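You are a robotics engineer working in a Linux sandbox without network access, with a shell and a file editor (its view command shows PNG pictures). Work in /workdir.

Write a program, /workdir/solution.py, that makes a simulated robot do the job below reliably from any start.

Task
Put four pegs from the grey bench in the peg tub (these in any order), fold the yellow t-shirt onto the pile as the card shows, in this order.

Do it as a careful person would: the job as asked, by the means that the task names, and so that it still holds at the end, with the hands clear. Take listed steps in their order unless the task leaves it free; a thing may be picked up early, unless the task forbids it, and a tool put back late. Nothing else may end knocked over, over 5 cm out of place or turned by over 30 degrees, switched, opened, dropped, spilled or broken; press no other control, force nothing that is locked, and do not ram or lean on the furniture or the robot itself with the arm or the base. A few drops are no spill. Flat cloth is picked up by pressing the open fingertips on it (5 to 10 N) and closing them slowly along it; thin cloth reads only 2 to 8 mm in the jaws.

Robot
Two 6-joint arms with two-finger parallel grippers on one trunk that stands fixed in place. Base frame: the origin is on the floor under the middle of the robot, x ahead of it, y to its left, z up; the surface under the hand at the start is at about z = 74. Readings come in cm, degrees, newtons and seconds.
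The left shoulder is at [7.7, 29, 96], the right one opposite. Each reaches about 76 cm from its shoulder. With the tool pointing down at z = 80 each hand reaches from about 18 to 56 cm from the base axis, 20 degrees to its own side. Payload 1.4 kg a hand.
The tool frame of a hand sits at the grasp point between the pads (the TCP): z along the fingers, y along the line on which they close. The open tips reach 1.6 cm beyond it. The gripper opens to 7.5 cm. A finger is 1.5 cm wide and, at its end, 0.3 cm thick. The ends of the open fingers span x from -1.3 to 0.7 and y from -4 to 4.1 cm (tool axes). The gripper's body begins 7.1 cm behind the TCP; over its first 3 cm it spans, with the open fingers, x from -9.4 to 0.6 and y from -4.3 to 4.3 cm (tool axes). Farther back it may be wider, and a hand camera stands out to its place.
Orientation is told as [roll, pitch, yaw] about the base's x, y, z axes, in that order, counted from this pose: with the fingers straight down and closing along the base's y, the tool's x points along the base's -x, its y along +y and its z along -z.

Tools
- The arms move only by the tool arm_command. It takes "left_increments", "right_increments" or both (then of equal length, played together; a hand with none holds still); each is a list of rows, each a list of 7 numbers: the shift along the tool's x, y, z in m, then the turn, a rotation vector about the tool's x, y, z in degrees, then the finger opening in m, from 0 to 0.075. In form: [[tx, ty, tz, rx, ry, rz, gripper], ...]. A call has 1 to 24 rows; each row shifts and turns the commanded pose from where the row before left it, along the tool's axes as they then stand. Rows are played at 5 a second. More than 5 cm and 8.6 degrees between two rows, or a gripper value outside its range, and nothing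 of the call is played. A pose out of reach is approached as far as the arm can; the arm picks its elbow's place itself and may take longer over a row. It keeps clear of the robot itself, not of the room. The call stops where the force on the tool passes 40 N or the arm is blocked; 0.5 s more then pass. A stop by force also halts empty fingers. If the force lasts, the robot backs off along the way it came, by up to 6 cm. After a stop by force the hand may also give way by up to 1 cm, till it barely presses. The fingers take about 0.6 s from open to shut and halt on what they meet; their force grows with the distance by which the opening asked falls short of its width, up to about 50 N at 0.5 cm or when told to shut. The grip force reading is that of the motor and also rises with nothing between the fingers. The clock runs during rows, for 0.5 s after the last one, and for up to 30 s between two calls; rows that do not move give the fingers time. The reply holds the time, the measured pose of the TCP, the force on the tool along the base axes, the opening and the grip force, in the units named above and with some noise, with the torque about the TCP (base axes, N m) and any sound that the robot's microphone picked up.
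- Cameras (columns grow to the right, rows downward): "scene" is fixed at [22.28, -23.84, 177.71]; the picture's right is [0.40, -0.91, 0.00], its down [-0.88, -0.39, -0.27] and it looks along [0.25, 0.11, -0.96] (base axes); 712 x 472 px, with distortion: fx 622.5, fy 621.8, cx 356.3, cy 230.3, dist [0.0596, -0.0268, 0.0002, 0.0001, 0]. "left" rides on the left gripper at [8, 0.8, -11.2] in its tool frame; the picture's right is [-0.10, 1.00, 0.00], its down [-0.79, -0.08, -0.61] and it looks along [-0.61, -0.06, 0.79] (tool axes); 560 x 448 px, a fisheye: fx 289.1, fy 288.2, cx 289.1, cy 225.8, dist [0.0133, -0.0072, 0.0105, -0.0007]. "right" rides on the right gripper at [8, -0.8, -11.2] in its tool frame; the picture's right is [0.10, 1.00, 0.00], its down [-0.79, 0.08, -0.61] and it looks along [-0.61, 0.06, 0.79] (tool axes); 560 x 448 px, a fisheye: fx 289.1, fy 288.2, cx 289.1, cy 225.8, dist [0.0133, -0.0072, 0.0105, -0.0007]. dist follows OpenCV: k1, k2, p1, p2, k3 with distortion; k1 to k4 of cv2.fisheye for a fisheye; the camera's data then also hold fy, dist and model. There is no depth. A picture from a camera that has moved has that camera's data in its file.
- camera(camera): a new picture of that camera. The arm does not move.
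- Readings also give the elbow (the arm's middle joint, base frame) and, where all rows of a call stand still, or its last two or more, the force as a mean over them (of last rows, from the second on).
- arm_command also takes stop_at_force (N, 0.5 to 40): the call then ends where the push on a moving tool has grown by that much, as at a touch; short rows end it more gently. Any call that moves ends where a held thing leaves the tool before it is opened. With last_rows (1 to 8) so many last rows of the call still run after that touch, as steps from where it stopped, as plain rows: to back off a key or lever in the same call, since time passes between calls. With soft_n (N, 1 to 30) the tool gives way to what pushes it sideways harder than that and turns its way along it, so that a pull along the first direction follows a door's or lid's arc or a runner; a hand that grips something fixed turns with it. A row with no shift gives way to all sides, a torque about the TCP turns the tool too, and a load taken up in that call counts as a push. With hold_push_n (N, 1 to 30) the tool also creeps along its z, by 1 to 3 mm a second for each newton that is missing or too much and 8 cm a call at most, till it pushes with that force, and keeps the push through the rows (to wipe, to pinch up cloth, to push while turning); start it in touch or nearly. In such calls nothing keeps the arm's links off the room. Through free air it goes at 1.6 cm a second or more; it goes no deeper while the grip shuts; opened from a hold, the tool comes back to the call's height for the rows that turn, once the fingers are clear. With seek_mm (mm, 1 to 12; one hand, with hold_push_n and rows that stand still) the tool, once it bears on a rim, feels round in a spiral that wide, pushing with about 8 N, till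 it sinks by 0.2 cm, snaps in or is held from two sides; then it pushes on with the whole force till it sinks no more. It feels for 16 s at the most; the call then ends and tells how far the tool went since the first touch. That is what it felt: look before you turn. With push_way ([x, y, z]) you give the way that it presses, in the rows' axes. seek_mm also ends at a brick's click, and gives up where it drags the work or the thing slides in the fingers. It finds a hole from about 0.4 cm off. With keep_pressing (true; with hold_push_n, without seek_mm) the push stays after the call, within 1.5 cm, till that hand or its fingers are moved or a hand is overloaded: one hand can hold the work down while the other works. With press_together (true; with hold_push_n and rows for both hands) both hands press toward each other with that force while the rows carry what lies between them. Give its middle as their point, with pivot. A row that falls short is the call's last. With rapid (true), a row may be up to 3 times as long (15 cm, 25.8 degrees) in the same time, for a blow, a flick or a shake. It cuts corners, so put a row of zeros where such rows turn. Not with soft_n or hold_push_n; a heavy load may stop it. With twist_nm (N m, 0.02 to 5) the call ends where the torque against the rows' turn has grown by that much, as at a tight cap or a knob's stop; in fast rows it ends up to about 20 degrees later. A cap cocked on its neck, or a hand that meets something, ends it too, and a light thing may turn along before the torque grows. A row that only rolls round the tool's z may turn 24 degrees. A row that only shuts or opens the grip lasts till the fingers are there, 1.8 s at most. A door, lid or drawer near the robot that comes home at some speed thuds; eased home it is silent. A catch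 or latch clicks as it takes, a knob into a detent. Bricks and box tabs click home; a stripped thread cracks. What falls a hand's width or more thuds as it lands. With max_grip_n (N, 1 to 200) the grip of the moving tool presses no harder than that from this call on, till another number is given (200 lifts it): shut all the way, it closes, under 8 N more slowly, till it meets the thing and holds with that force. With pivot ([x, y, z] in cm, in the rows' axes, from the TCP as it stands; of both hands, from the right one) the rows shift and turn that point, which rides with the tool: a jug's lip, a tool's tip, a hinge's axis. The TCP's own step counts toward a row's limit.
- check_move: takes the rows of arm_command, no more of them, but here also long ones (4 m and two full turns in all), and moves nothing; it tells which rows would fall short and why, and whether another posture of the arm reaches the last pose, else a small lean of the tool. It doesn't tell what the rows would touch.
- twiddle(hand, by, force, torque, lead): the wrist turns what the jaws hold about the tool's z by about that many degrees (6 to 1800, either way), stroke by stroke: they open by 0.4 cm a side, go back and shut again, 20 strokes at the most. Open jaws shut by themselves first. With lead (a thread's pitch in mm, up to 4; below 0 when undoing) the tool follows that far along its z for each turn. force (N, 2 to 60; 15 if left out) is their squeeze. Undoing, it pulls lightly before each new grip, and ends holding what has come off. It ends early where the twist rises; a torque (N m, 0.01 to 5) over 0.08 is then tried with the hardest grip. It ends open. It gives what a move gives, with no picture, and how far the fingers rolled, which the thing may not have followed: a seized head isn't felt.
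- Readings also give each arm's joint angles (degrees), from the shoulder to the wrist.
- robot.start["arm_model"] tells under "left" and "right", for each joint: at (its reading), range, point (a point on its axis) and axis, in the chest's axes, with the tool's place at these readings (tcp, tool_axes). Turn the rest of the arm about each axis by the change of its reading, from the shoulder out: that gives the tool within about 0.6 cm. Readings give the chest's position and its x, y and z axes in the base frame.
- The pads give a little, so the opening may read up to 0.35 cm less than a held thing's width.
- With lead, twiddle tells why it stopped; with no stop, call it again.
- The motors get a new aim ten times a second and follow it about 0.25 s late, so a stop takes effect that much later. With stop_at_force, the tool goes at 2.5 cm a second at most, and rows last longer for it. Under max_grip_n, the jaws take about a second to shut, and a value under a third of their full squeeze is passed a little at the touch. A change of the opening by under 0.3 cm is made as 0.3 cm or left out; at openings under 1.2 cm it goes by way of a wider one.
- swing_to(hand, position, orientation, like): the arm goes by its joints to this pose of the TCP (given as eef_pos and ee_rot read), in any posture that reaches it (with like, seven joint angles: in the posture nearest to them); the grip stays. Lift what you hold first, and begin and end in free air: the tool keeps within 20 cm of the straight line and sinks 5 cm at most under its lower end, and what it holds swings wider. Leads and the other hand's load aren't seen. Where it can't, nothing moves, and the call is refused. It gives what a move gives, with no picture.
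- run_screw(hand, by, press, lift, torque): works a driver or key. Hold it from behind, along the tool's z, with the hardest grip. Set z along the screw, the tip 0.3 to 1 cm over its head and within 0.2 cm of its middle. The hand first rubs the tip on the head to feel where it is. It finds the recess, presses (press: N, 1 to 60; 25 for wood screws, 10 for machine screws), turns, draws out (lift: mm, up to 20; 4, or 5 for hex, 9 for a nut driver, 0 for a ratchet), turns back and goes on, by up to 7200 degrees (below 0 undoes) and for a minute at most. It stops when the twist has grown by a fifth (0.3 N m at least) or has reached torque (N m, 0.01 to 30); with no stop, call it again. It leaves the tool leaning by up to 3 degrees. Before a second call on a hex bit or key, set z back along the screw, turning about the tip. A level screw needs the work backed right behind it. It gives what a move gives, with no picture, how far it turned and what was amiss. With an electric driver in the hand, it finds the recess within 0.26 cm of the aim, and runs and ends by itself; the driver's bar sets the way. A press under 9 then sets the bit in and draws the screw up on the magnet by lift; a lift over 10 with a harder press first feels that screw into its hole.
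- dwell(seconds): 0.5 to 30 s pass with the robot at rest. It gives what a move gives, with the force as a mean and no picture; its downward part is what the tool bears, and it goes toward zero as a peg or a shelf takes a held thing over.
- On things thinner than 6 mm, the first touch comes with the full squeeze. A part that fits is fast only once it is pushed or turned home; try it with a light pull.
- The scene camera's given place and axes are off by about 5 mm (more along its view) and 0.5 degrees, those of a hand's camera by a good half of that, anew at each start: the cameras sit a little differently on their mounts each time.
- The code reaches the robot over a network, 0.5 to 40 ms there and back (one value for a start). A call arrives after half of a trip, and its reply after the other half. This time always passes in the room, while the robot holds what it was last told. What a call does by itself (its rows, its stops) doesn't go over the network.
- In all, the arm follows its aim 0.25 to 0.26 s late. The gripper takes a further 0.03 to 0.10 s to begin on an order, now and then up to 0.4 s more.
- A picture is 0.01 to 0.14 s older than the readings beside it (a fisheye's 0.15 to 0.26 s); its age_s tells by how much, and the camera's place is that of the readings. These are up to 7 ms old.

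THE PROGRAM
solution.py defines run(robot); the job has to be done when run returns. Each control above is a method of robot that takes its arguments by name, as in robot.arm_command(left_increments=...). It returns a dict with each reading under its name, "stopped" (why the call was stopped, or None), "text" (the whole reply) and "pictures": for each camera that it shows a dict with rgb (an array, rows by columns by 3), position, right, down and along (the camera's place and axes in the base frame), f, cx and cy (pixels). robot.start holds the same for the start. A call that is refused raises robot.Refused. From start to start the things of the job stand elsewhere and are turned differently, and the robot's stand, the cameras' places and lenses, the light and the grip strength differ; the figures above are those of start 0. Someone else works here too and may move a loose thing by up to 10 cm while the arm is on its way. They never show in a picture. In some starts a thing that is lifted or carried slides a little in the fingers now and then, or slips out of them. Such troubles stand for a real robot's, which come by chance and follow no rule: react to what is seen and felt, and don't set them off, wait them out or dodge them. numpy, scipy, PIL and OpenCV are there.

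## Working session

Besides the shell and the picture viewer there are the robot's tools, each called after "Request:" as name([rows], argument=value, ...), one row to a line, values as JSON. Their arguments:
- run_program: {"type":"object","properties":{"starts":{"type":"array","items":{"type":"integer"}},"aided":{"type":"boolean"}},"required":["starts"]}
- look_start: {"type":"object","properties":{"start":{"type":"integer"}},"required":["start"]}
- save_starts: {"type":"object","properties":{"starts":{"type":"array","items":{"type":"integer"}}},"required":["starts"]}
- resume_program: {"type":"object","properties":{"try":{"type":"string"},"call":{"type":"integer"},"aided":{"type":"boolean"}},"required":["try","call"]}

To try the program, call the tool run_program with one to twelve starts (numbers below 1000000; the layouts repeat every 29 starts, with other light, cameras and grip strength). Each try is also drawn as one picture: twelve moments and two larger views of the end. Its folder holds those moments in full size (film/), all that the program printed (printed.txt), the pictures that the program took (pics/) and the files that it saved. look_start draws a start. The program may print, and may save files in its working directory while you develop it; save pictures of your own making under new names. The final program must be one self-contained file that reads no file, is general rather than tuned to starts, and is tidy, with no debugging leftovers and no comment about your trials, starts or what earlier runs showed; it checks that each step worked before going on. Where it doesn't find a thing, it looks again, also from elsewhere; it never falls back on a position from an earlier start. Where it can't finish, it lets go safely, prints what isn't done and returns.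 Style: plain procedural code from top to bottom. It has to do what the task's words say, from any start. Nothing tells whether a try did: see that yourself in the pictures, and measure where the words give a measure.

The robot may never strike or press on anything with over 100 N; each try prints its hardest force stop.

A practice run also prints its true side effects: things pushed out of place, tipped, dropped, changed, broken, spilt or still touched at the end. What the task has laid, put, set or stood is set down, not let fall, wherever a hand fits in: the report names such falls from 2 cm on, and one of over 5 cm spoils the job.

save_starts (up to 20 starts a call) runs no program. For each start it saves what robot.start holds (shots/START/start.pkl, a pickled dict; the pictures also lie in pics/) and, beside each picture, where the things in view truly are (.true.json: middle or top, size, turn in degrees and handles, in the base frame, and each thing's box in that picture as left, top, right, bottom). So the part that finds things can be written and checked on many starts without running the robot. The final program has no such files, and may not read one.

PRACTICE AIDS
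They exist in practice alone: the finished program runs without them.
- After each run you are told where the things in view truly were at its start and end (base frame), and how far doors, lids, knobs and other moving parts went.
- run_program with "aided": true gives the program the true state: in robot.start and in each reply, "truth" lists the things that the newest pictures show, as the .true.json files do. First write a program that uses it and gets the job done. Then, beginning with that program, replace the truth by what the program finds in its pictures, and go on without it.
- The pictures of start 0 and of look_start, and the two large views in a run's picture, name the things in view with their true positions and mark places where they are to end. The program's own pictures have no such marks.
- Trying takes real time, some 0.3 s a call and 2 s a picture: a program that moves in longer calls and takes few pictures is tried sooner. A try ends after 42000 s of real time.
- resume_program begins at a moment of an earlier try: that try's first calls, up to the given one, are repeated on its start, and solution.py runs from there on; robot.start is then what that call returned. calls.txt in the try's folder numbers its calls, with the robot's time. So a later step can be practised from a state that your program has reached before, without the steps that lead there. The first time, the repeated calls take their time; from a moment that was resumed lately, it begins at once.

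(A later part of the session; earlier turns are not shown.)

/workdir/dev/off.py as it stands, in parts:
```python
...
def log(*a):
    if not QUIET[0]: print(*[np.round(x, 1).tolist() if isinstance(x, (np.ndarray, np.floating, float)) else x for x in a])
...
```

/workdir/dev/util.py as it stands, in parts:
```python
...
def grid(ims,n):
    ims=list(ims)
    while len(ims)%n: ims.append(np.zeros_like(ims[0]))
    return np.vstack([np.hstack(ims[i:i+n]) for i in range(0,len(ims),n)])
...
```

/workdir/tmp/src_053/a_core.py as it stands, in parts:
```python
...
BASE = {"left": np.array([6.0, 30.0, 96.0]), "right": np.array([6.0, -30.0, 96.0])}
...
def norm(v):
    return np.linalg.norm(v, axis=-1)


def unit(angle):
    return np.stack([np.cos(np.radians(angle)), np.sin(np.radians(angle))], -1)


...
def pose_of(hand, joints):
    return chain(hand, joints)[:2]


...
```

```bash
cd /workdir && cat dev/stk.py | head -40; python3 dev/stk.py 053 261 262 266 270 273 275 276 279 280 284 289 2>&1 | cut -c1-420
```

```text
"""stk.py run starts: the stack in the green shirt's frame, from the truth"""
from off import *
np.set_printoptions(precision=1,suppress=True,linewidth=220)
run=sys.argv[1]
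for st in sys.argv[2:]:
    d=f'runs/{run}_start{st}'; L=open(d+'/log.txt').read().split('\n'); n=0; print('==',st); first=True
    for l in L:
        m=re.match(r'\S+ seen (\d+)',l)
        if m: n=int(m[1])
        if re.match(r'\S+ (laid|pushed|dragged|dock|off|pile now|STOP)',l) and (n and 'STOP' not in l or not first): print('   ',re.sub(r'(\.\d)\d+',r'\1',l)[:170])
        m=re.match(r'\S+ (stack|slid) (.*)',l)
        if m and "'gree'" in l and "'blue'" in l:
            first=False
            T=eval('['+m[2].replace(') (','),(')+']'); g=T[0]; b=T[1]; a=g[2]+90; F=np.stack([unit(a),unit(a+90)],1); loc=lambda p:(np.array(p)[...,:2]-g[1][:2])@F
            s=f'  {m[1]} g{g[1][:2]} {a:.0f} blue{loc(b[1])} {b[2]-g[2]:.0f}'
            if m[1]=='stack':
                im,mask,t,call=pickle.loads(zlib.decompress(open(f'{d}/top{n:02d}.pkl','rb').read()))
                s+=f" c{loc(t['centre'])} N{loc(t['neck'])}z{t['neck'][2]} top{t['top_z']} "+' '.join(str(p) for p in loc(t['corners']))
            print(s)
== 261
    554:830/2390 dock [45.8,-32.2] 15.0 75.6 5.5 40
    563:851/2411 dragged right [63.1,-69.9] [-6.7,14.5] 20.0 [3.0,-2.6,2.1] 9.1
  slid g[59.1, -61.4] -3 blue[-0.1 -1.2] -2
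    572:863/2425 dragged right [59.8,-60.9] [-7.0,14.4] 18.0 [2.8,-1.7,1.1] 12.9
  slid g[54.1, -48.2] 17 blue[ 0.1 -0.4] -2
    582:875/2438 dragged right [55.3,-47.8] [-8.4,13.6] -6.3 [2.0,-2.0,0.9] 18.1
  slid g[47.9, -36.4] 16 blue[ 0.2 -0.4] -3
    599:903/2666 laid [0.3,-0.0,0.5] [-0.2,0.0,0.3] 0.5 0.4
  stack g[47.9, -36.4] 16 blue[ 0.2 -0.4] -3 c[-2.3  0.8] N[11.   2.6]z78.4 top82.7 [10.1 -6.9] [10.3 10.2] [-10.9   9.2] [-12.7  -5.6]
    610:924/2802 off [-0.8,0.8] -5.8
    613:933/2867 pushed right [24.8,48.6,96.1,38.0,111.8,-82.6] 273.9 [51.7,-49.6,3.9] [-0.4,-0.0,0.0]
  stack g[50.5, -50.1] 2 blue[ 0.1 -0.5] -1 c[-2.3  0.7] N[11.   2.5]z78.3 top82.6 [10.2 -7. ] [10.4 10.1] [-11.    9.1] [-12.7  -5.8]
    621:943/2908 pile now [51.7,-49.6,4.9,21.1,17.3]
    624:950/2966 pushed right [3.9,55.6,79.7,43.8,136.0,88.7] 253.9 [50.4,-63.5,-16.1] [-0.7,0.2,-0.4]
  stack g[50.0, -64.6] -19 blue[-0.1  0.7] 4 c[-2.2  0.6] N[11.   2.6]z78.3 top82.6 [10.3 10.2] [-10.8   9.1] [-12.6  -6. ] [10.3 -6.8]
    638:964/3000 pile now [51.5,-64.3,-17.1,21.1,17.3]
    641:971/3074 pushed right [-50.2,34.7,128.7,-24.4,66.9,-24.3] -23.6 [63.7,-68.8,-23.6] [-0.5,0.0,0.1]
  stack g[62.8, -69.9] -28 blue[-0.5  1.4] 3 c[-2.1  0.6] N[11.1  2.5]z78.3 top82.7 [10.4 10.2] [-10.8   9.2] [-11.8  -6.2] [10.3 -6.9]
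    649:979/3108 pile now [63.9,-69.0,-26.6,21.1,17.3]
    946:1480/6256 STOP None ["left hand out of reach, approached as far as the arm can: row 1 (row 1: the arm would meet the robot's body; short by 1.5 cm and 1.0 degrees)"] 
    1237:1975/8122 dock [46.8,-34.5] 25.0 76.4 5.6 40
    1247:1997/8143 dragged right [63.6,-68.9] [-7.0,14.4] 20.0 [2.9,-1.7,2.1] 12.2
  slid g[59.5, -60.3] -11 blue[0.4 0.2] 2
    1256:2008/8156 dragged right [60.3,-59.5] [-7.6,14.1] 20.0 [1.9,-0.6,0.9] 10.4
  slid g[53.4, -46.8] 9 blue[0.6 1.2] 3
    1267:2022/8171 dragged right [54.4,-46.3] [-8.6,13.3] 16.4 [3.2,-1.7,1.0] 15.9
  slid g[47.6, -35.0] 27 blue[0.1 0.3] 3
    1283:2048/8368 laid [0.6,-0.0,0.4] [-0.1,0.5,0.5] 0.5 0.7
== 262
    543:857/2810 dock [44.0,-25.8] -5.0 80.2 6.1 40
    550:878/2831 dragged right [48.8,-72.1] [-1.7,15.9] 19.9 [1.9,-1.8,1.1] 12.2
  slid g[49.9, -58.8] -3 blue[-0.1 -1.1] -3
    560:890/2848 dragged right [49.3,-57.9] [-2.6,15.8] -6.0 [1.1,-1.7,1.0] 16.5
  slid g[48.7, -44.7] -7 blue[-0.1 -1.4] -3
    571:903/2866 dragged right [47.9,-43.8] [-3.4,15.6] -0.4 [0.8,-1.9,1.1] 21.2
  slid g[46.2, -30.8] -6 blue[-0.1 -1.5] -3
    589:938/3398 laid [0.7,-0.2,0.5] [-0.3,-0.1,-0.1] 0.4 0.5
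  stack g[46.2, -30.8] -6 blue[-0.1 -1.5] -3 c[-0.4  0.9] N[11.4 -1.7]z78.2 top82.5 [11.   9.2] [-8.2  9.6] [-10.9  -7.7] [ 9.  -9.3]
    599:954/3493 off [-0.6,0.7] -9.5
    602:962/3536 pushed right [30.6,62.8,67.6,62.4,108.0,-53.4] 280.1 [46.0,-44.1,10.1] [-0.2,0.1,-0.1]
  stack g[46.7, -44.9] 8 blue[ 0.2 -0. ] -2 c[-0.4  0.9] N[11.5 -1.7]z78.1 top82.5 [11.7 -7.1] [11.1  9.1] [-8.1  9.7] [-11.   -7.5]
    610:972/3548 pile now [46.3,-44.3,10.1,20.5,17.5]
    613:980/3584 pushed right [14.0,44.1,105.3,32.2,111.9,-85.7] 273.1 [47.9,-58.2,3.1] [-0.2,-0.0,0.9]
  stack g[48.5, -59.5] -1 blue[0.1 2.2] 5 c[-0.4  0.6] N[11.4 -1.9]z78.1 top82.5 [10.9  9.1] [-8.3  9.4] [-10.9  -7.9] [11.8 -7.4]
    621:990/3598 pile now [48.4,-58.7,2.1,20.5,17.5]
    624:999/3634 pushed right [-6.8,51.2,90.9,34.4,111.7,-99.5] 259.1 [47.4,-71.7,-10.9] [-0.2,-0.3,0.9]
  stack g[47.7, -73.3] -15 blue[-0.9  7.4] 14 c[-0.7  0.5] N[11.3 -2. ]z78.2 top82.5 [10.7  9. ] [-8.5  9.3] [-11.1  -8. ] [ 8.9 -9.6]
    635:1011/3654 pile now [46.4,-71.9,-11.9,20.5,17.5]
== 266
    483:735/2365 dock [47.0,-33.0] 20.0 53.0 3.8 40
    488:750/2379 dragged right [47.8,-59.4] [-0.5,16.0] 20.0 [1.0,-1.5,0.9] 16.6
  slid g[50.0, -44.4] 5 blue[ 0.1 -0.6] -2
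    498:761/2393 dragged right [48.7,-45.0] [-1.9,13.8] 17.1 [0.8,-1.7,1.1] 19.2
  slid g[48.6, -32.7] 22 blue[-0.  -0.9] -3
    517:790/2625 laid [0.4,0.1,0.5] [-0.1,0.2,0.4] 0.6 0.6
  stack g[48.6, -32.7] 22 blue[-0.  -0.9] -3 c[-1.1  0. ] N[11.8  1.2]z78.2 top82.3 [ 10.8 -10. ] [12.4  6.5] [-11.4   8.2] [-10.8  -6.8]
    528:806/2675 off [0.3,-0.7] 1.9
    531:815/2711 pushed right [29.7,47.1,99.2,36.9,111.8,-81.4] 263.8 [49.2,-47.2,-6.2] [0.2,0.2,0.1]
  stack g[51.0, -46.2] -6 blue[-0.1 -1.1] -2 c[-1.1 -0. ] N[11.9  1. ]z78.2 top82.3 [13.5  5.1] [-11.4   8.2] [-10.9  -6.9] [ 10.7 -10. ]
    539:825/2721 pile now [49.5,-46.8,-6.2,21.7,18.0]
    542:833/2759 pushed right [8.5,62.2,68.6,55.1,111.2,-74.2] 257.3 [47.3,-59.6,-12.7] [0.1,0.3,-0.1]
  stack g[49.2, -58.5] -13 blue[ 0.  -0.9] -1 c[-1.   0.1] N[11.9  1.3]z78.2 top82.3 [13.5  5.4] [-11.4   8.1] [-10.8  -6.9] [10.8 -9.9]
    553:845/2774 pile now [47.5,-59.1,-12.7,21.7,18.0]
    870:1418/5852 dock [47.0,-33.8] 25.0 51.8 3.8 40
    876:1436/5866 dragged right [47.5,-59.2] [-0.3,16.0] 20.0 [1.1,-1.4,0.9] 15.9
  slid g[49.6, -43.9] 7 blue[ 0.3 -0.2] -2
    885:1446/5878 dragged right [48.1,-44.5] [-1.3,12.6] 20.0 [0.6,-1.4,0.9] 19.0
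  slid g[48.5, -32.9] 25 blue[-0.2 -1. ] -1
    905:1475/6145 laid [0.2,0.1,0.1] [0.1,0.5,0.3] 0.6 0.3
  stack g[48.5, -32.9] 25 blue[-0.2 -1. ] -1 c[-0.1 -1.4] N[12.1 -0.1]z77.0 top82.2 [ 12.2 -11.3] [9.3 9.9] [-11.2   7. ] [ -9.6 -10.4]
    919:1494/6196 off [0.7,-1.3] 4.3
    922:1503/6232 pushed right [29.9,44.2,105.2,32.0,112.0,-86.4] 261.6 [49.5,-47.4,-8.4] [0.2,0.4,-0.0]
  stack g[51.2, -46.3] -9 blue[ 0.1 -1.2] -1 c[ 0.  -1.3] N[12.2  0. ]z77.0 top82.2 [ 9.6 10. ] [-11.1   7. ] [ -9.5 -10.3] [ 12.3 -11.1]
    933:1516/6258 pile now [49.9,-46.8,-7.4,21.7,17.9]
    936:1524/6294 pushed right [8.2,64.4,64.0,57.8,111.1,-73.2] 256.1 [47.4,-59.6,-13.9] [0.1,0.4,-0.2]
  stack g[49.5, -58.4] -15 blue[ 0.  -0.8] -1 c[ 0.  -1.3] N[12.2  0.1]z77.0 top82.2 [ 9.5 10. ] [-11.2   7. ] [ -9.6 -10.3] [ 12.3 -11.1]
    947:1536/6318 pile now [47.9,-59.1,-12.9,21.7,17.9]
== 270
    494:778/2475 dock [43.8,-25.2] -10.0 59.6 4.3 40
    500:798/2493 dragged right [41.5,-59.6] [1.0,16.0] -6.5 [0.6,-1.8,1.0] 17.2
  slid g[45.8, -43.8] -7 blue[-0.  -1.5] -3
    511:812/2510 dragged right [43.3,-45.2] [0.4,16.0] -0.9 [-0.4,-2.3,1.2] 21.5
  slid g[44.7, -30.0] -7 blue[-0.1 -1.6] -3
    531:843/2793 laid [0.2,0.1,0.5] [0.7,-0.3,0.6] 0.6 0.6
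  stack g[44.7, -30.0] -7 blue[-0.1 -1.6] -3 c[3.3 1.2] N[-0.4 -5.1]z86.8 top109.5 [12.7  0.1] [3.3 8.5] [-3.   4.1] [ 0.1 -6.7]
    545:862/3268 off [7.5,4.6] -25.6
    548:870/3349 pushed right [29.1,62.5,68.4,63.2,107.1,-49.6] 267.8 [41.5,-45.3,-2.2] [0.1,0.0,-0.1]
  stack g[44.0, -43.9] 0 blue[ 0.  -0.8] -3 c[3.5 1.2] N[ 0.1 -6.4]z78.3 top90.5 [13.1 -0.7] [ 7.2 10.2] [-4.9  3.9] [ 0.9 -7. ]
    556:880/3378 pile now [38.0,-49.1,-1.2,21.4,18.1]
    559:888/3443 pushed right [8.8,36.9,120.1,27.0,111.6,-79.2] 274.3 [38.3,-60.0,4.3] [0.3,-0.7,1.1]
  stack g[45.0, -58.5] 5 blue[ 0.2 -0.3] -2 c[3.7 0.1] N[ 0.4 -7.5]z78.3 top90.0 [13.3 -1.7] [7.3 9.1] [-4.9  2.8] [ 1.2 -8.1]
    567:898/3489 pile now [38.8,-66.3,0.3,21.4,18.1]
== 273
    952:1570/6412 dock [48.8,-34.5] 30.0 48.4 3.6 40
    958:1588/6427 dragged right [58.1,-56.4] [-6.3,14.7] 20.0 [2.9,-1.4,1.1] 16.7
  slid g[53.9, -44.6] 13 blue[ 0.1 -0.2] -2
    967:1599/6439 dragged right [54.6,-43.1] [-6.9,10.1] 15.8 [3.0,-1.2,1.1] 16.7
  slid g[49.4, -35.6] 29 blue[-0.5 -2.3] -5
    984:1626/6662 laid [-0.1,0.2,0.2] [0.2,0.5,0.5] 0.5 0.4
  stack g[49.4, -35.6] 29 blue[-0.5 -2.3] -5 c[-0.9 -0.6] N[9.4 1.4]z78.3 top82.3 [  9.6 -10.8] [8.4 9.8] [-10.8   8.1] [-9.7 -7.8]
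    995:1647/6757 off [-0.3,-1.0] -0.2
    998:1656/6780 pushed right [26.9,40.6,112.4,24.6,111.9,-96.1] 291.6 [55.0,-44.1,21.6] [-0.1,0.3,0.3]
  stack g[54.0, -45.3] 17 blue[-0.1 -0.2] 1 c[-0.9 -0.7] N[9.5 1.6]z78.3 top82.3 [  9.4 -11.1] [8.4 9.9] [-10.9   7.9] [-9.5 -8. ]
    1006:1666/6792 pile now [54.8,-43.8,21.6,21.4,17.7]
    1009:1675/6821 pushed right [12.0,50.4,92.5,33.2,111.7,-100.3] 272.1 [57.5,-56.6,2.1] [0.1,-0.2,1.0]
  stack g[56.9, -58.2] -2 blue[-0.9  6.9] 11 c[-1.  -0.8] N[9.5 1.4]z78.3 top82.2 [  9.6 -10.9] [8.4 9.7] [-11.    7.8] [-9.6 -8. ]
    1021:1689/6844 pile now [57.9,-56.4,3.1,21.4,17.7]
== 275
    704:1092/3575 dock [42.8,-31.5] 5.0 35.4 3.0 40
    711:1111/3592 dragged right [43.2,-48.6] [-0.4,16.0] -2.6 [-0.1,-2.1,1.1] 22.5
  slid g[43.4, -35.2] 3 blue[ 0.2 -0.8] -2
    731:1142/3879 laid [0.3,-0.3,0.6] [0.3,0.3,0.3] 0.7 0.6
  stack g[43.4, -35.2] 3 blue[ 0.2 -0.8] -2 c[-1.7  0.3] N[10.6  2.2]z78.3 top83.0 [ 9.4 -9.4] [11.6  7.6] [-11.1   9.1] [-10.1  -7.5]
    742:1162/3998 off [-0.1,-0.1] 0.5
    745:1170/4035 pushed right [29.1,48.7,96.2,44.7,109.9,-63.7] 274.4 [43.5,-48.4,4.4] [0.2,0.5,0.1]
  stack g[44.3, -48.7] 2 blue[ 0.3 -0. ] 0 c[-1.8  0.4] N[10.6  2.2]z78.3 top83.0 [ 9.4 -9.4] [11.6  7.6] [-11.2   9.2] [-10.3  -7.4]
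    753:1180/4053 pile now [43.7,-47.8,4.4,20.8,17.5]
    1188:1932/7531 dock [43.2,-29.5] 0.0 34.2 3.1 40
    1193:1946/7543 dragged right [43.7,-48.0] [-0.4,16.0] 0.0 [0.2,-1.2,0.8] 16.7
  slid g[44.1, -34.3] 3 blue[0.4 0.1] 0
    1213:1977/7793 laid [0.3,-0.0,0.1] [0.6,0.2,0.4] 0.8 0.6
  stack g[44.1, -34.3] 3 blue[0.4 0.1] 0 c[-1.2  0.9] N[12.3  0.9]z77.7 top82.0 [11.9 -6.4] [ 9.9 10.5] [-11.2   8.4] [-10.3  -7.7]
    1224:1993/7836 off [0.3,0.6] 2.2
    1227:2001/7866 pushed right [29.7,50.1,93.5,45.7,110.1,-64.7] 269.0 [43.7,-47.5,-1.0] [-0.1,0.5,-0.1]
  stack g[44.4, -48.2] -5 blue[ 0.1 -0.5] 0 c[-1.2  0.9] N[12.2  1. ]z77.7 top82.0 [11.8 -6.4] [ 9.8 10.6] [-11.1   8.5] [-10.4  -7.6]
    1235:2011/7885 pile now [43.8,-47.2,-1.0,20.8,17.4]
== 276
    492:764/2486 dock [48.2,-35.2] 30.0 51.2 4.0 40
    497:780/2500 dragged right [63.9,-57.7] [-9.1,13.1] 18.1 [3.2,-1.5,1.2] 10.0
  slid g[56.5, -45.8] 34 blue[-0.4 -1. ] -3
    509:794/2516 dragged right [57.3,-45.3] [-10.3,11.4] -7.1 [3.2,-1.1,0.9] 15.5
  slid g[49.1, -35.3] 31 blue[-0.4 -1.1] -3
    527:822/2808 laid [0.8,-0.0,1.0] [0.2,0.3,0.4] 0.6 0.6
    528:828/2990 STOP None ['left hand out of reach, approached as far as the arm can: row 1 (row 1: the arm is stretched; short by 0.0 cm and 3.0 degrees)'] [-70.6,84.5,31.1
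  stack g[49.1, -35.3] 31 blue[-0.4 -1.1] -3 c[-1.5 -0.2] N[8.3 0.6]z78.3 top82.8 [ 8.6 -9.5] [9.4 7.9] [-10.5   8.5] [-10.6  -8.2]
    540:845/3041 off [-0.9,-0.5] 1.3
    543:854/3112 pushed right [24.5,36.9,117.3,17.7,135.4,78.7] 302.5 [57.6,-46.6,32.5] [0.2,0.2,0.3]
  stack g[56.8, -47.0] 30 blue[-0.2 -0.2] 0 c[-1.5 -0.2] N[8.2 0.7]z78.3 top82.8 [ 8.5 -9.4] [9.3 7.9] [-10.6   8.3] [-10.6  -8.4]
    551:862/3140 pile now [58.0,-46.5,32.5,21.5,17.8]
    554:870/3202 pushed right [4.7,43.2,106.9,4.2,129.5,52.8] 289.5 [63.7,-58.2,19.5] [0.3,0.2,0.7]
  stack g[62.7, -58.7] 16 blue[0.1 0.5] 2 c[-1.4 -0.3] N[8.3 0.6]z78.3 top82.8 [ 8.6 -9.4] [9.3 8. ] [-10.6   8.1] [-10.6  -8.5]
    562:878/3223 pile now [63.7,-58.0,18.5,21.5,17.8]
    731:1169/4993 STOP None ["right hand out of reach, approached as far as the arm can: row 3 (row 3: the arm would meet the robot's body; short by 0.5 cm and 1.0 degrees)"]
    823:1319/5530 dock [50.0,-33.2] 30.0 50.7 4.0 40
    828:1335/5542 dragged right [63.7,-58.1] [-7.7,14.0] 13.9 [2.7,-1.4,1.2] 12.3
  slid g[57.2, -45.3] 35 blue[-0.3  0.2] 1
    840:1351/5558 dragged right [58.0,-44.8] [-9.1,13.1] -8.9 [1.0,-2.2,1.1] 9.5
  slid g[49.5, -34.6] 25 blue[-0.2  0.1] 2
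    861:1383/5902 laid [0.6,0.0,0.8] [0.1,0.5,0.6] 0.4 0.5
  stack g[49.5, -34.6] 25 blue[-0.2  0.1] 2 c[-1.1  0.5] N[10.9  0.3]z78.4 top82.5 [10.2 -8.4] [ 9.7 11. ] [-10.2   8.5] [-10.3  -8.1]
    872:1405/6049 off [0.1,0.3] -3.1
    875:1412/6095 pushed right [25.8,41.4,108.0,29.7,136.0,88.8] 303.6 [57.2,-46.2,33.6] [0.5,0.1,0.5]
  stack g[56.8, -46.7] 30 blue[-0.3  0.1] 1 c[-1.1  0.5] N[11.   0.4]z78.4 top82.5 [10.2 -8.4] [ 9.5 11. ] [-10.2   8.5] [-10.3  -8.1]
    883:1420/6120 pile now [57.8,-46.1,32.6,21.4,17.8]
    886:1427/6164 pushed right [5.3,42.8,107.6,4.2,129.7,53.4] 289.6 [63.5,-57.8,19.6] [0.4,0.1,0.8]
  stack g[62.7, -58.3] 16 blue[0.2 0.7] 2 c[-1.1  0.4] N[10.9  0.4]z78.4 top82.5 [10.2 -8.3] [ 9.4 11. ] [-10.4   8.4] [-10.4  -8.3]
    894:1434/6185 pile now [62.0,-57.7,18.6,21.4,17.8]
== 279
    496:704/2287 dock [46.5,-33.2] 20.0 43.4 3.4 40
    502:721/2304 dragged right [51.2,-54.6] [-3.4,15.6] 20.0 [2.1,-1.7,1.0] 18.3
  slid g[50.4, -40.8] 15 blue[ 0.2 -0.4] -2
    512:732/2318 dragged right [49.6,-40.8] [-3.8,9.2] 4.3 [1.9,-1.8,1.0] 18.9
  slid g[47.9, -33.5] 21 blue[-0.1 -0.7] -3
    529:759/2534 laid [0.5,-0.1,1.1] [0.5,0.1,0.1] 0.6 0.4
  stack g[47.9, -33.5] 21 blue[-0.1 -0.7] -3 c[-1.7  0.4] N[9.7 4.4]z78.3 top82.0 [  8.2 -10.9] [ 9.5 10.2] [-10.6   9.8] [-11.8  -6. ]
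    540:776/2606 off [-0.5,-0.0] -1.6
    543:784/2632 pushed right [29.6,45.2,103.1,34.9,111.8,-81.6] 282.8 [49.9,-42.1,12.8] [0.3,0.3,0.1]
  stack g[50.7, -41.8] 12 blue[0.2 0.1] -1 c[-1.6  0.5] N[9.8 4.4]z78.3 top82.0 [  8.2 -10.9] [ 9.5 10.1] [-10.5   9.9] [-11.8  -5.9]
    551:794/2651 pile now [49.9,-41.9,11.8,21.5,17.7]
    554:802/2684 pushed right [16.2,50.3,92.6,38.8,111.9,-85.3] 269.8 [51.1,-53.8,-0.2] [0.7,0.3,0.1]
  stack g[52.2, -53.5] -1 blue[ 0.  -0.5] -1 c[-1.6  0.5] N[9.8 4.3]z78.3 top82.0 [ 9.6 10.1] [-10.4   9.9] [-11.8  -5.9] [  8.2 -11. ]
    565:814/2705 pile now [51.2,-53.5,-0.2,21.5,17.7]
    968:1514/6631 STOP None ["right hand out of reach, approached as far as the arm can: row 3 (row 3: the arm would meet the robot's body; short by 1.0 cm and 2.0 degrees)"]
    1051:1632/7046 dock [46.0,-23.2] 0.0 52.2 4.4 40
    1057:1656/7065 dragged right [50.9,-53.2] [-2.6,15.8] 0.0 [1.0,-1.7,1.0] 16.9
  slid g[50.7, -39.6] 0 blue[ 0.  -0.5] 0
    1066:1666/7078 dragged right [49.6,-39.4] [-3.4,15.6] 0.0 [0.1,-2.0,1.1] 19.7
  slid g[47.0, -26.1] 1 blue[ 0.1 -0.5] -1
    1085:1697/7272 laid [0.6,-0.1,0.9] [0.3,0.1,0.3] 0.5 0.5
  stack g[47.0, -26.1] 1 blue[ 0.1 -0.5] -1 c[0.4 1. ] N[12.1  1.8]z76.1 top81.5 [11.8 -9.5] [11.9 10.9] [-10.5  10.1] [-9.8 -8. ]
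    1095:1713/7329 off [0.1,0.7] -2.5
    1098:1720/7370 pushed right [35.2,66.6,59.9,66.6,107.8,-52.7] 284.0 [47.8,-40.0,14.0] [-0.1,0.4,-0.3]
  stack g[48.6, -39.7] 12 blue[0.2 0.1] 0 c[0.4 1. ] N[12.2  1.9]z76.0 top81.5 [11.9 -9.5] [11.7 10.9] [-10.5  10. ] [-9.9 -8. ]
    1106:1730/7395 pile now [47.7,-39.9,12.0,21.2,17.5]
    1109:1739/7431 pushed right [19.8,47.2,99.0,36.9,111.8,-81.6] 275.0 [49.8,-53.7,5.0] [0.1,0.3,0.1]
  stack g[50.8, -53.5] 3 blue[ 0.3 -0.1] 0 c[0.5 1.1] N[12.2  2.1]z76.0 top81.5 [12.  -9.3] [11.7 11. ] [-10.6  10.1] [-9.8 -8. ]
    1117:1749/7462 pile now [49.8,-53.3,3.0,21.2,17.5]
== 280
    933:1428/6707 dock [45.2,-26.0] -5.0 64.1 4.7 40
    939:1447/6722 dragged right [44.7,-63.9] [0.2,16.0] 12.1 [1.1,-1.7,0.8] 16.4
  slid g[46.5, -48.5] -2 blue[-0.2 -1.1] -3
    948:1458/6734 dragged right [46.0,-49.5] [-0.5,16.0] -6.0 [-0.1,-1.6,0.8] 18.2
  slid g[44.9, -34.5] -6 blue[-0.1 -1.4] -3
    961:1472/6750 dragged right [44.6,-35.2] [0.8,11.0] 1.6 [-0.7,-1.3,0.8] 13.0
  slid g[44.7, -25.3] -4 blue[-0.1 -1.4] -3
    981:1504/6972 laid [0.3,0.1,0.3] [0.2,-0.0,-0.0] 0.7 0.5
  stack g[44.6, -25.3] -4 blue[-0.  -1.4] -3 c[-2.1  0.8] N[9.  1.4]z78.9 top81.6 [ 8.8 -8.9] [ 6.6 11.6] [-12.6   8.8] [-10.2  -8.9]
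    992:1520/7029 off [-1.1,0.1] 9.9
    995:1528/7059 pushed right [35.0,68.5,56.1,70.0,106.7,-47.8] 279.0 [44.9,-40.0,9.0] [-0.0,0.3,-0.3]
  stack g[45.1, -39.3] 8 blue[0.2 0.3] 0 c[-2.1  0.7] N[9.  1.6]z78.9 top81.6 [ 9.  -8.7] [ 6.3 11.2] [-12.8   8.7] [-10.2  -9.2]
    1003:1539/7076 pile now [44.7,-40.1,8.0,20.3,17.5]
    1006:1547/7106 pushed right [20.5,45.7,102.2,37.1,111.4,-76.5] 272.0 [45.7,-52.0,2.0] [-0.2,0.2,0.1]
  stack g[46.2, -51.4] 1 blue[ 0.1 -0. ] 0 c[-2.2  0.8] N[9.  1.5]z79.0 top81.6 [ 8.8 -8.8] [ 6.4 11.1] [-12.7   8.9] [-10.5  -8.8]
    1014:1558/7128 pile now [45.5,-52.2,1.0,20.3,17.5]
    1017:1566/7158 pushed right [2.1,47.5,98.4,34.6,112.0,-88.8] 259.0 [44.4,-64.2,-11.0] [0.1,0.2,0.0]
  stack g[45.3, -63.5] -14 blue[ 0.  -0.6] 0 c[-2.   0.7] N[9.1 1.6]z79.0 top81.6 [ 6.3 11.2] [-12.8   8.7] [-10.1  -9. ] [ 9.1 -8.7]
    1025:1576/7185 pile now [44.4,-64.4,-13.0,20.3,17.5]
== 284
    492:765/2500 dock [43.5,-30.8] 5.0 47.8 4.0 40
    498:784/2516 dragged right [39.6,-57.0] [2.4,15.8] -2.2 [-0.2,-1.4,0.9] 16.0
  slid g[42.8, -40.5] 6 blue[ 0.1 -0.5] -2
    510:798/2533 dragged right [41.5,-42.1] [2.3,13.2] 0.4 [-0.8,-1.0,0.7] 11.3
  slid g[43.9, -28.7] 8 blue[ 0.1 -0.5] -3
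    529:833/2978 laid [0.6,-0.2,0.8] [0.4,0.1,0.5] 0.5 0.6
  stack g[43.9, -28.7] 8 blue[ 0.1 -0.5] -3 c[-1.2 -0.4] N[10.4 -0.8]z78.7 top82.6 [ 9.7 -9.8] [9.9 7. ] [-10.4   7.8] [-11.   -8.4]
    540:854/3229 off [-0.1,-0.7] -2.4
    543:862/3277 pushed right [33.5,54.7,84.0,51.8,109.4,-60.9] 255.2 [41.8,-44.3,-14.8] [0.1,0.2,-0.0]
  stack g[43.4, -42.3] -15 blue[-0.1 -0.9] -1 c[-1.1 -0.5] N[10.4 -0.6]z78.7 top82.6 [9.8 7.1] [-10.5   7.8] [-10.9  -8.5] [ 9.9 -9.7]
    551:871/3291 pile now [42.2,-43.9,-16.8,21.4,18.1]
    554:880/3331 pushed right [12.5,55.7,82.1,53.4,109.1,-58.8] 267.2 [39.8,-57.7,-2.8] [-0.1,0.3,-0.2]
  stack g[41.5, -55.6] -3 blue[ 0.  -0.9] -1 c[-1.1 -0.4] N[10.4 -0.7]z78.7 top82.6 [9.8 7. ] [-10.4   7.9] [-10.9  -8.4] [ 9.8 -9.7]
    562:890/3340 pile now [39.9,-57.6,-3.8,21.4,18.1]
    885:1453/5963 dock [42.0,-30.5] 0.0 49.2 3.7 40
    891:1469/5978 dragged right [39.9,-57.6] [1.2,16.0] 3.6 [0.2,-2.0,1.1] 21.0
  slid g[42.5, -41.5] 2 blue[ 0.2 -0.6] -1
    904:1484/5996 dragged right [41.2,-43.3] [0.9,14.6] -1.9 [-0.7,-1.5,1.0] 17.5
  slid g[42.2, -28.9] 1 blue[ 0.1 -0.6] -1
    923:1514/6265 laid [0.9,-0.4,0.5] [0.6,0.1,0.5] 0.6 0.6
  stack g[42.2, -28.8] 1 blue[ 0.1 -0.7] -1 c[-0.4  0. ] N[11.7  1.2]z78.4 top82.0 [11.4  8.8] [-10.2   8.7] [-10.4  -8.5] [10.5 -9.2]
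    936:1532/6324 off [0.2,-0.4] -3.7
    939:1541/6360 pushed right [33.5,55.1,83.4,54.0,108.2,-54.5] 263.0 [40.3,-44.2,-7.0] [0.0,0.4,-0.1]
  stack g[41.8, -42.3] -7 blue[ 0.  -1.2] -1 c[-0.4  0.1] N[11.7  1.2]z78.3 top82.0 [11.4  8.9] [-10.1   8.8] [-10.4  -8.4] [10.5 -9.1]
    947:1550/6372 pile now [40.5,-43.7,-8.0,21.5,17.7]
    950:1558/6402 pushed right [15.2,46.3,101.1,41.6,110.1,-65.2] 275.0 [40.2,-56.7,5.0] [0.0,0.2,0.1]
  stack g[41.8, -54.8] 5 blue[ 0.4 -0.3] -1 c[-0.3  0. ] N[11.9  1.3]z78.3 top81.9 [10.5 -9.2] [11.5  8.8] [-10.    8.8] [-10.4  -8.4]
    958:1569/6411 pile now [40.4,-56.4,5.0,21.5,17.7]
== 289
    477:720/2726 laid [0.7,-0.2,0.8] [0.3,-0.1,0.4] 0.6 0.5
  stack g[48.8, -29.2] -4 blue[-0.1 -1.3] -3 c[0.4 0.1] N[12.   1.2]z77.1 top81.6 [10.3  9.7] [-10.7   8.3] [-10.4  -8.7] [12.2 -8.7]
    487:736/2788 off [1.1,0.1] -1.6
    950:1507/7036 laid [0.7,-0.2,0.6] [0.4,-0.3,0.3] 0.6 0.5
  stack g[48.8, -29.2] -4 blue[-0.1 -1.2] -3 c[0.7 0. ] N[12.4  2.2]z76.2 top81.4 [12.5 -8.6] [11.  11.2] [-10.5   8.5] [-9.4 -9.3]
    960:1522/7083 off [0.7,0.2] 0.8
```

```bash
cd /workdir && ls runs/053_start273 | grep -v top; wc runs/053_start273/calls.txt; sed -n '1005,1013p' runs/053_start273/calls.txt | cut -c1-330; ls runs/053_start273/pics | tail -8; for s in 262 273 276 270; do echo == $s; head -4 runs/053_start$s/log.txt | grep calib | cut -c1-200;  grep -E -B3 "dragged" runs/053_start$s/log.txt | cut -c1-120 | head -12; done
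```

```text
calls.txt
ck_docked.pkl
ck_flat.pkl
ck_hem.pkl
ck_home.pkl
ck_known.pkl
ck_pegs.pkl
ck_pile.pkl
ck_sides.pkl
film
film.png
log.txt
pics
printed.txt
solution.py
views.pkl
 1041  4164 22858 runs/053_start273/calls.txt
1005 1666.3 s dwell
1006 1666.3 s camera
1007 1671.3 s arm_command
1008 1672.8 s arm_command
1009 1675.4 s arm_command
1010 1676.3 s arm_command
1011 1677.2 s arm_command
1012 1681.7 s arm_command
1013 1682.8 s dwell
985_left.json
985_left.png
989_right.json
989_right.png
993_left.json
993_left.png
995_right.json
995_right.png
== 262
96:118/164 calibrated 26 0.3 [1.7,2.2,-0.6,3.8,0.6,-0.0,-0.7,-0.1,-0.0,0.2,1.3,-0.3,0.6,-2.4,-3.0,0.3,0.1,0.0] [44.4,-69.6,77.7]
547:874/2823 press [-0.0,-0.1,0.7,1.7,8.0]
548:875/2825 press [-0.0,-0.2,1.2,1.7,13.2]
549:876/2827 press [-0.0,-0.2,1.5,1.7,17.2]
550:878/2831 dragged right [48.8,-72.1] [-1.7,15.9] 19.9 [1.9,-1.8,1.1] 12.2
--
557:886/2841 press [-0.1,-0.1,0.5,1.2,5.0]
558:887/2842 press [-0.1,-0.1,0.8,1.2,10.4]
559:888/2844 press [-0.2,-0.1,1.1,1.2,13.0]
560:890/2848 dragged right [49.3,-57.9] [-2.6,15.8] -6.0 [1.1,-1.7,1.0] 16.5
--
568:899/2858 press [-0.0,0.1,0.5,0.9,7.8]
569:900/2860 press [-0.1,0.1,0.8,0.9,10.7]
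== 273
96:120/171 calibrated 28 0.2 [1.9,1.4,-0.3,1.1,1.8,0.1,-0.6,-0.5,-0.1,1.0,0.8,-0.5,-1.8,-1.5,-1.6,-0.4,0.1,0.0] [53.0,-55.5,77.3]
955:1584/6421 free [-0.0,0.4,0.2] 1.3
956:1585/6422 press [0.3,0.3,0.9,1.6,11.0]
957:1586/6423 press [0.3,0.3,1.4,1.6,15.4]
958:1588/6427 dragged right [58.1,-56.4] [-6.3,14.7] 20.0 [2.9,-1.4,1.1] 16.7
--
964:1595/6433 free [-0.0,0.3,0.1] 1.6
965:1596/6434 press [0.2,0.2,0.6,1.1,7.8]
966:1597/6436 press [0.1,0.2,1.0,1.1,12.5]
967:1599/6439 dragged right [54.6,-43.1] [-6.9,10.1] 15.8 [3.0,-1.2,1.1] 16.7
== 276
96:117/147 calibrated 25 0.2 [1.3,0.6,-1.8,0.4,1.5,0.1,-0.1,-0.0,-0.0,0.7,0.3,-0.3,-3.0,0.3,-0.5,-0.7,0.1,0.0] [58.7,-58.6,77.7]
494:776/2493 free [-0.1,-0.0,-0.0] 0.2
495:777/2495 press [0.6,-0.3,1.3,2.0,8.8]
496:778/2496 press [0.6,-0.3,1.8,2.0,14.8]
497:780/2500 dragged right [63.9,-57.7] [-9.1,13.1] 18.1 [3.2,-1.5,1.2] 10.0
--
506:790/2509 free [0.0,0.1,0.3] 1.7
507:791/2511 press [0.2,0.1,0.7,1.3,8.6]
508:792/2512 press [0.2,0.1,1.1,1.3,12.2]
509:794/2516 dragged right [57.3,-45.3] [-10.3,11.4] -7.1 [3.2,-1.1,0.9] 15.5
--
825:1331/5536 free [-0.2,-0.1,0.1] 1.1
826:1332/5538 press [0.4,-0.3,1.2,1.9,10.4]
== 270
96:120/156 calibrated 24 0.2 [-1.0,1.0,-0.7,-2.9,1.1,-0.2,-0.5,-0.0,-0.0,-3.6,1.7,-1.1,3.9,-1.8,2.7,-0.2,0.0,0.0] [36.5,-58.8,77.4]
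497:794/2486 press [0.1,-0.3,0.6,1.0,5.3]
498:795/2487 press [0.1,-0.2,0.9,1.0,9.1]
499:796/2489 deeper [0.1,-0.3,1.0] 11.4
500:798/2493 dragged right [41.5,-59.6] [1.0,16.0] -6.5 [0.6,-1.8,1.0] 17.2
--
508:807/2502 deeper [0.2,-0.1,0.6] 7.3
509:808/2504 deeper [0.2,-0.0,0.8] 9.8
510:809/2506 deeper [0.2,-0.1,0.9] 12.3
511:812/2510 dragged right [43.3,-45.2] [0.4,16.0] -0.9 [-0.4,-2.3,1.2] 21.5
```

```bash
cd /workdir && grep -h " pushed " runs/05[23]_start*/log.txt runs/043_start*/log.txt | wc -l; cat > dev/pu.py <<'E'
"""pushes: lag against shear"""
from off import *
np.set_printoptions(precision=1,suppress=True,linewidth=220)
rows=[]
for d in sorted(glob.glob('runs/04[3]_start*')+glob.glob('runs/05[2-9]_start*')):
    if not os.path.exists(d+'/log.txt'): continue
    L=open(d+'/log.txt').read().split('\n'); prev=None; push=None
    for l in L:
        m=re.match(r'(\d+):\S+ pushed (\w+) (\[.*?\]) (\S+) (\[.*?\]) (\[.*?\])',l)
        if m: push=(int(m[1]),m[2],np.array(eval(m[3])),float(m[4]),np.array(eval(m[5])),np.array(eval(m[6])))
        m=re.match(r'\S+ (stack|slid) (.*)',l)
        if m and "'gree'" in l and "'blue'" in l:
            T=eval('['+m[2].replace(') (','),(')+']'); g=np.array(T[0][1][:2]); b=np.array(T[1][1][:2])
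            if push and prev is not None:
                u=unit(push[3]); tcp,ax=pose_of(push[1],push[2])
                rows.append((push[5][2],d[5:],push[0],'lean %.0f'%np.degrees(np.arccos(-ax[2,2])),'roll %.0f'%push[2][5],'far %.0f'%norm(tcp[:2]-BASE[push[1]][:2]),'moved %.1f'%((g-prev[0])@u),'g-b before %.1f after %.1f'%((prev[0]-prev[1])@u,(g-b)@u),push[5]))
            prev=g,b; push=None
for r in sorted(rows,key=lambda r:-r[0])[:26]: print(*r)
print(len(rows))
print('shear>1:'); 
for r in rows:
    if float(r[7].split()[-1])>0.6 and r[0]<0.6: print(*r)
E
python3 dev/pu.py
```

```text
60
1.1 053_start270 559 lean 22 roll -79 far 32 moved 14.6 g-b before -0.8 after -0.3 [ 0.3 -0.7  1.1]
1.0 053_start273 1009 lean 22 roll -100 far 45 moved 13.0 g-b before -0.2 after 6.9 [ 0.1 -0.2  1. ]
0.9 053_start262 613 lean 22 roll -86 far 38 moved 14.7 g-b before -0.0 after 2.2 [-0.2 -0.   0.9]
0.9 053_start262 624 lean 22 roll -100 far 46 moved 13.7 g-b before 2.2 after 7.5 [-0.2 -0.3  0.9]
0.8 053_start276 886 lean 46 roll 53 far 45 moved 12.9 g-b before 0.1 after 0.7 [0.4 0.1 0.8]
0.7 053_start276 554 lean 46 roll 53 far 45 moved 13.0 g-b before -0.2 after 0.5 [0.3 0.2 0.7]
0.5 043_start205 756 lean 22 roll -82 far 44 moved 14.4 g-b before 0.3 after 0.3 [ 0.4 -0.1  0.5]
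0.5 043_start227 560 lean 22 roll -70 far 41 moved 14.3 g-b before -0.3 after 0.5 [0.  0.1 0.5]
0.5 053_start276 875 lean 46 roll 89 far 38 moved 14.1 g-b before 0.1 after 0.2 [0.5 0.1 0.5]
0.4 043_start205 745 lean 22 roll -76 far 40 moved 14.1 g-b before -0.3 after 0.3 [ 0.3 -0.   0.4]
0.4 043_start215 559 lean 22 roll -105 far 44 moved 14.3 g-b before -0.8 after -0.3 [ 0.  -0.   0.4]
0.4 052_start243 529 lean 22 roll -68 far 35 moved 14.0 g-b before -0.4 after -0.0 [-0.  -0.   0.4]
0.4 052_start245 611 lean 22 roll -87 far 37 moved 14.1 g-b before -0.9 after 0.2 [-0.1 -0.   0.4]
0.3 043_start203 564 lean 22 roll -98 far 46 moved 11.2 g-b before -0.1 after -1.5 [-0.  -0.2  0.3]
0.3 043_start213 879 lean 22 roll -86 far 36 moved 11.9 g-b before -0.0 after -0.1 [0.3 0.2 0.3]
0.3 043_start227 571 lean 22 roll -78 far 43 moved 3.7 g-b before 0.5 after 0.3 [0.1 0.1 0.3]
0.3 043_start227 582 lean 46 roll -32 far 32 moved 7.8 g-b before 0.1 after 0.7 [ 0.4 -0.3  0.3]
0.3 053_start273 998 lean 22 roll -96 far 38 moved 10.7 g-b before -2.3 after -0.2 [-0.1  0.3  0.3]
0.3 053_start276 543 lean 46 roll 79 far 37 moved 14.0 g-b before -1.1 after -0.2 [0.2 0.2 0.3]
0.2 043_start225 854 lean 46 roll 103 far 37 moved 12.9 g-b before -0.3 after 0.4 [0.2 0.1 0.2]
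0.2 052_start252 530 lean 22 roll -80 far 40 moved 14.0 g-b before -0.7 after -0.1 [0.1 0.  0.2]
0.1 052_start235 698 lean 22 roll -78 far 38 moved 13.9 g-b before -0.0 after -0.8 [0.2 0.  0.1]
0.1 053_start261 641 lean 46 roll -24 far 42 moved 13.9 g-b before 0.2 after 0.4 [-0.5  0.   0.1]
0.1 053_start266 531 lean 22 roll -81 far 39 moved 13.2 g-b before -0.8 after -1.1 [0.2 0.2 0.1]
0.1 053_start275 745 lean 22 roll -64 far 37 moved 13.5 g-b before -0.8 after -0.0 [0.2 0.5 0.1]
0.1 053_start279 543 lean 22 roll -82 far 38 moved 8.7 g-b before -0.7 after 0.1 [0.3 0.3 0.1]
59
shear>1:
0.3 043_start227 582 lean 46 roll -32 far 32 moved 7.8 g-b before 0.1 after 0.7 [ 0.4 -0.3  0.3]
-0.4 053_start261 624 lean 46 roll 89 far 46 moved 14.1 g-b before -0.5 after 0.7 [-0.7  0.2 -0.4]
```

```bash
cd /workdir && sed -n '/checkpoint docked/,$p' runs/053_start270/log.txt | cut -c1-150 | head -16; ls runs/053_start270/pics | grep png | sort -n | awk -F_ '$1>515 && $1<560' | tr '\n' ' '; cat dev/pv.py; ls runs/053_start270/film
```

```text
518:818/2518 checkpoint docked
524:829/2527 shifts [-0.5,0.0,0.0] [-0.5,0.5,0.0]
526:832/2543 press [-0.1,0.3,0.4,0.6,4.6] [0.0,0.1,0.6,0.6,11.5]
527:833/2573 shut 0.6 0.6
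531:843/2793 laid [0.2,0.1,0.5] [0.7,-0.3,0.6] 0.6 0.6
545:862/3268 seen 12 area 460 0.1 109.5
545:862/3268 stack ('gree', [44.7, -30.0, 77.1], -97.0, None, None) ('blue', [44.4, -31.6, 75.0], -100.0, None, None) ('t-sh', [48.1, -29.2, 94.9], No
545:862/3268 off [7.5,4.6] -25.6
545:862/3268 checkpoint pile
545:862/3269 edges of stack [-9.7,-7.4] [21.9,17.3]
548:870/3349 pushed right [29.1,62.5,68.4,63.2,107.1,-49.6] 267.8 [41.5,-45.3,-2.2] [0.1,0.0,-0.1]
556:880/3378 seen 13 area 244 0.2 90.5
556:880/3378 stack ('gree', [44.0, -43.9, 77.1], -90.0, None, None) ('blue', [44.0, -44.7, 75.0], -93.0, None, None) ('t-sh', [47.5, -42.7, 81.6], Non
556:880/3378 pile now [38.0,-49.1,-1.2,21.4,18.1]
559:888/3443 pushed right [8.8,36.9,120.1,27.0,111.6,-79.2] 274.3 [38.3,-60.0,4.3] [0.3,-0.7,1.1]
567:898/3489 seen 14 area 287 0.2 90.0
517_left.png 520_left.png 525_left.png 527_right.png 540_left.png 544_right.png 555_right.png import sys; sys.path.insert(0,'/workdir/dev')
from off import *
run,st=sys.argv[1],int(sys.argv[2]); calls=list(map(int,sys.argv[3:]))
V=load_run(run,st)
ims=[]
for c in calls:
    v=min(V,key=lambda v:abs(v['ncall']-c)); im=v['rgb'].copy()
    cv2.putText(im,f"{v['ncall']} {v['hand']}",(5,20),0,0.7,(255,0,255),2); ims.append(im)
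    print(v['ncall'],[(t['name'],t['centre']) for t in v['truth'] or [] if 'yellow' in t['name']])
save(ims,3,scale=0.7)
00_0s.png
01_39s.png
02_80s.png
03_106s.png
04_160s.png
05_223s.png
06_312s.png
07_433s.png
08_598s.png
09_702s.png
10_833s.png
11_903s.png
```

```bash
cd /workdir && ls runs/053_start270/pics | grep png | sort -n | tail -12 | tr '\n' ' '; python3 - <<'E'
import cv2,glob,numpy as np,sys
sys.path.insert(0,'dev'); import util
d='runs/053_start270/pics/'
F=sorted(glob.glob(d+'*.png'),key=lambda f:int(f.split('/')[-1].split('_')[0]))
F=[f for f in F if int(f.split('/')[-1].split('_')[0])>=520]
ims=[]
for f in F[:9]:
    im=cv2.resize(cv2.imread(f),(560,448)); cv2.putText(im,f.split('/')[-1],(5,25),0,.8,(255,0,255),2); ims.append(im)
cv2.imwrite('tmp/s.png',cv2.resize(util.grid(ims,3),None,fx=.8,fy=.8,interpolation=cv2.INTER_AREA))
E
sed -n '527,546p' runs/053_start270/calls.txt | tr '\n' '|'
```

```text
566_right.png 569_right.png 573_left.png 575_right.png 582_scene.png 591_right.png 594_right.png 597_right.png 605_right.png 608_right.png 617_right.png 620_right.png 527 832.9 s arm_command|528 838.3 s arm_command|529 839.2 s arm_command|530 839.2 s camera|531 843.2 s arm_command|532 844.3 s arm_command|533 845.5 s arm_command|534 846.4 s arm_command|535 851.8 s arm_command|536 852.5 s arm_command|537 856.0 s arm_command|538 857.1 s dwell|539 857.1 s camera|540 858.7 s arm_command|541 859.7 s dwell|542 859.8 s camera|543 861.2 s arm_command|544 862.2 s dwell|545 862.3 s camera|546 865.9 s arm_command|
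```

View /workdir/tmp/s.png

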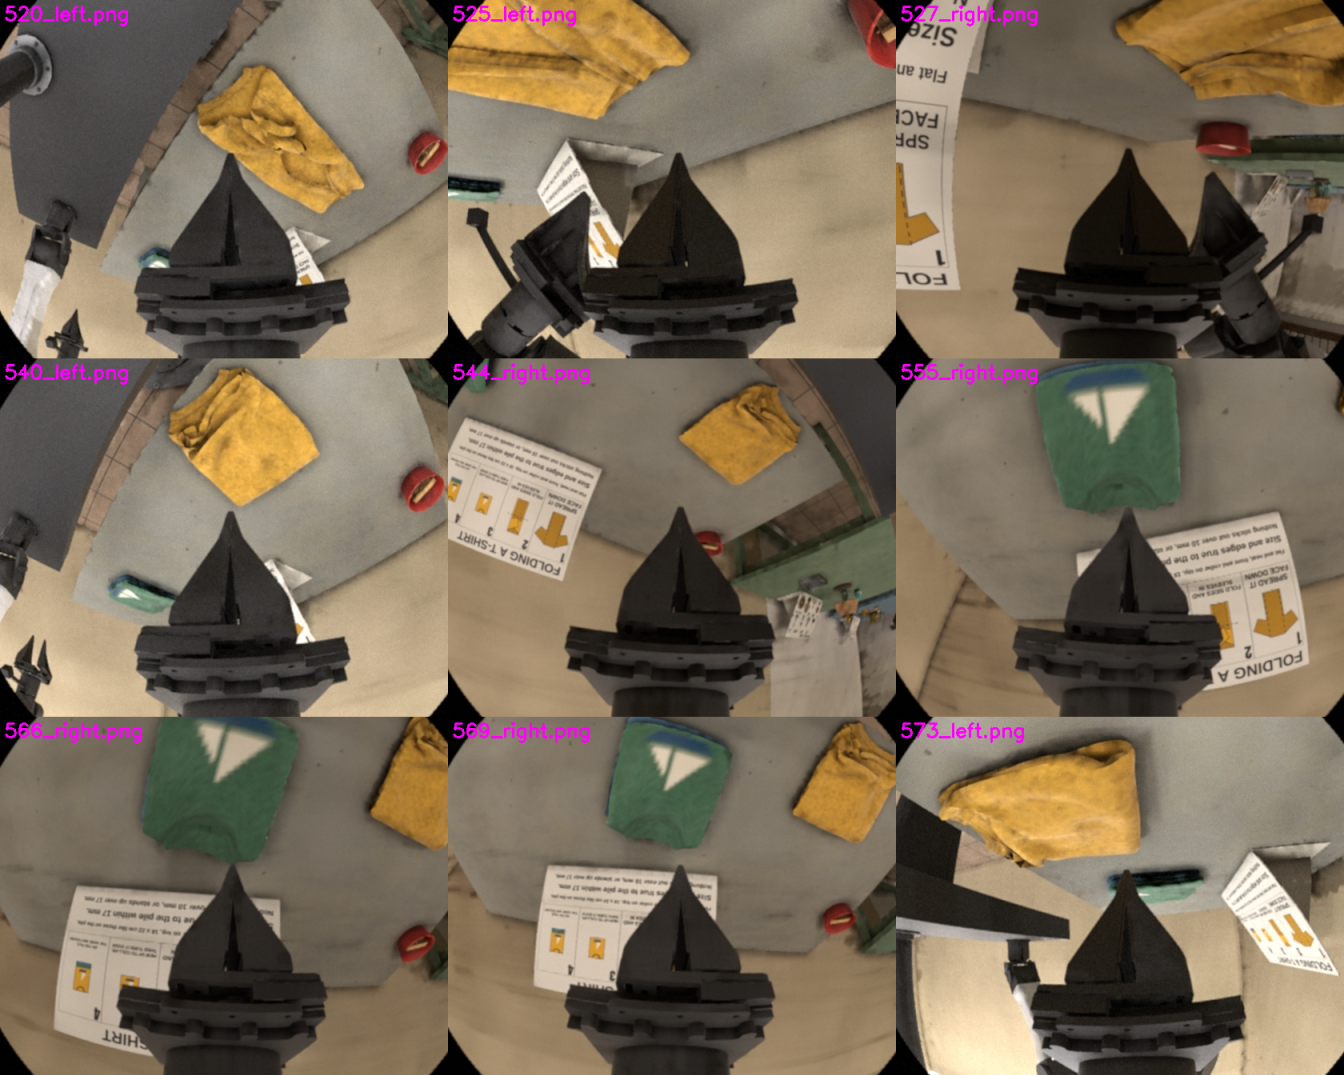

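```bash
cd /workdir && cat > dev/pz.py <<'E'
"""pz.py run start from [n]: the program's own pictures from this file number on"""
import cv2,glob,numpy as np,sys
sys.path.insert(0,'dev'); import util
d=f'runs/{sys.argv[1]}_start{sys.argv[2]}/pics/'; num=lambda f:int(f.split('/')[-1].split('_')[0])
F=[f for f in sorted(glob.glob(d+'*.png'),key=num) if num(f)>=int(sys.argv[3])][:int((sys.argv+['6'])[4])]
ims=[]
for f in F:
    im=cv2.resize(cv2.imread(f),(560,448)); cv2.putText(im,f.split('/')[-1],(5,25),0,.8,(255,0,255),2); ims.append(im)
cv2.imwrite('tmp/s.png',cv2.resize(util.grid(ims,3),None,fx=.75,fy=.75,interpolation=cv2.INTER_AREA))
E
python3 dev/pz.py 053 270 582 6
```

```text
(no output)
```

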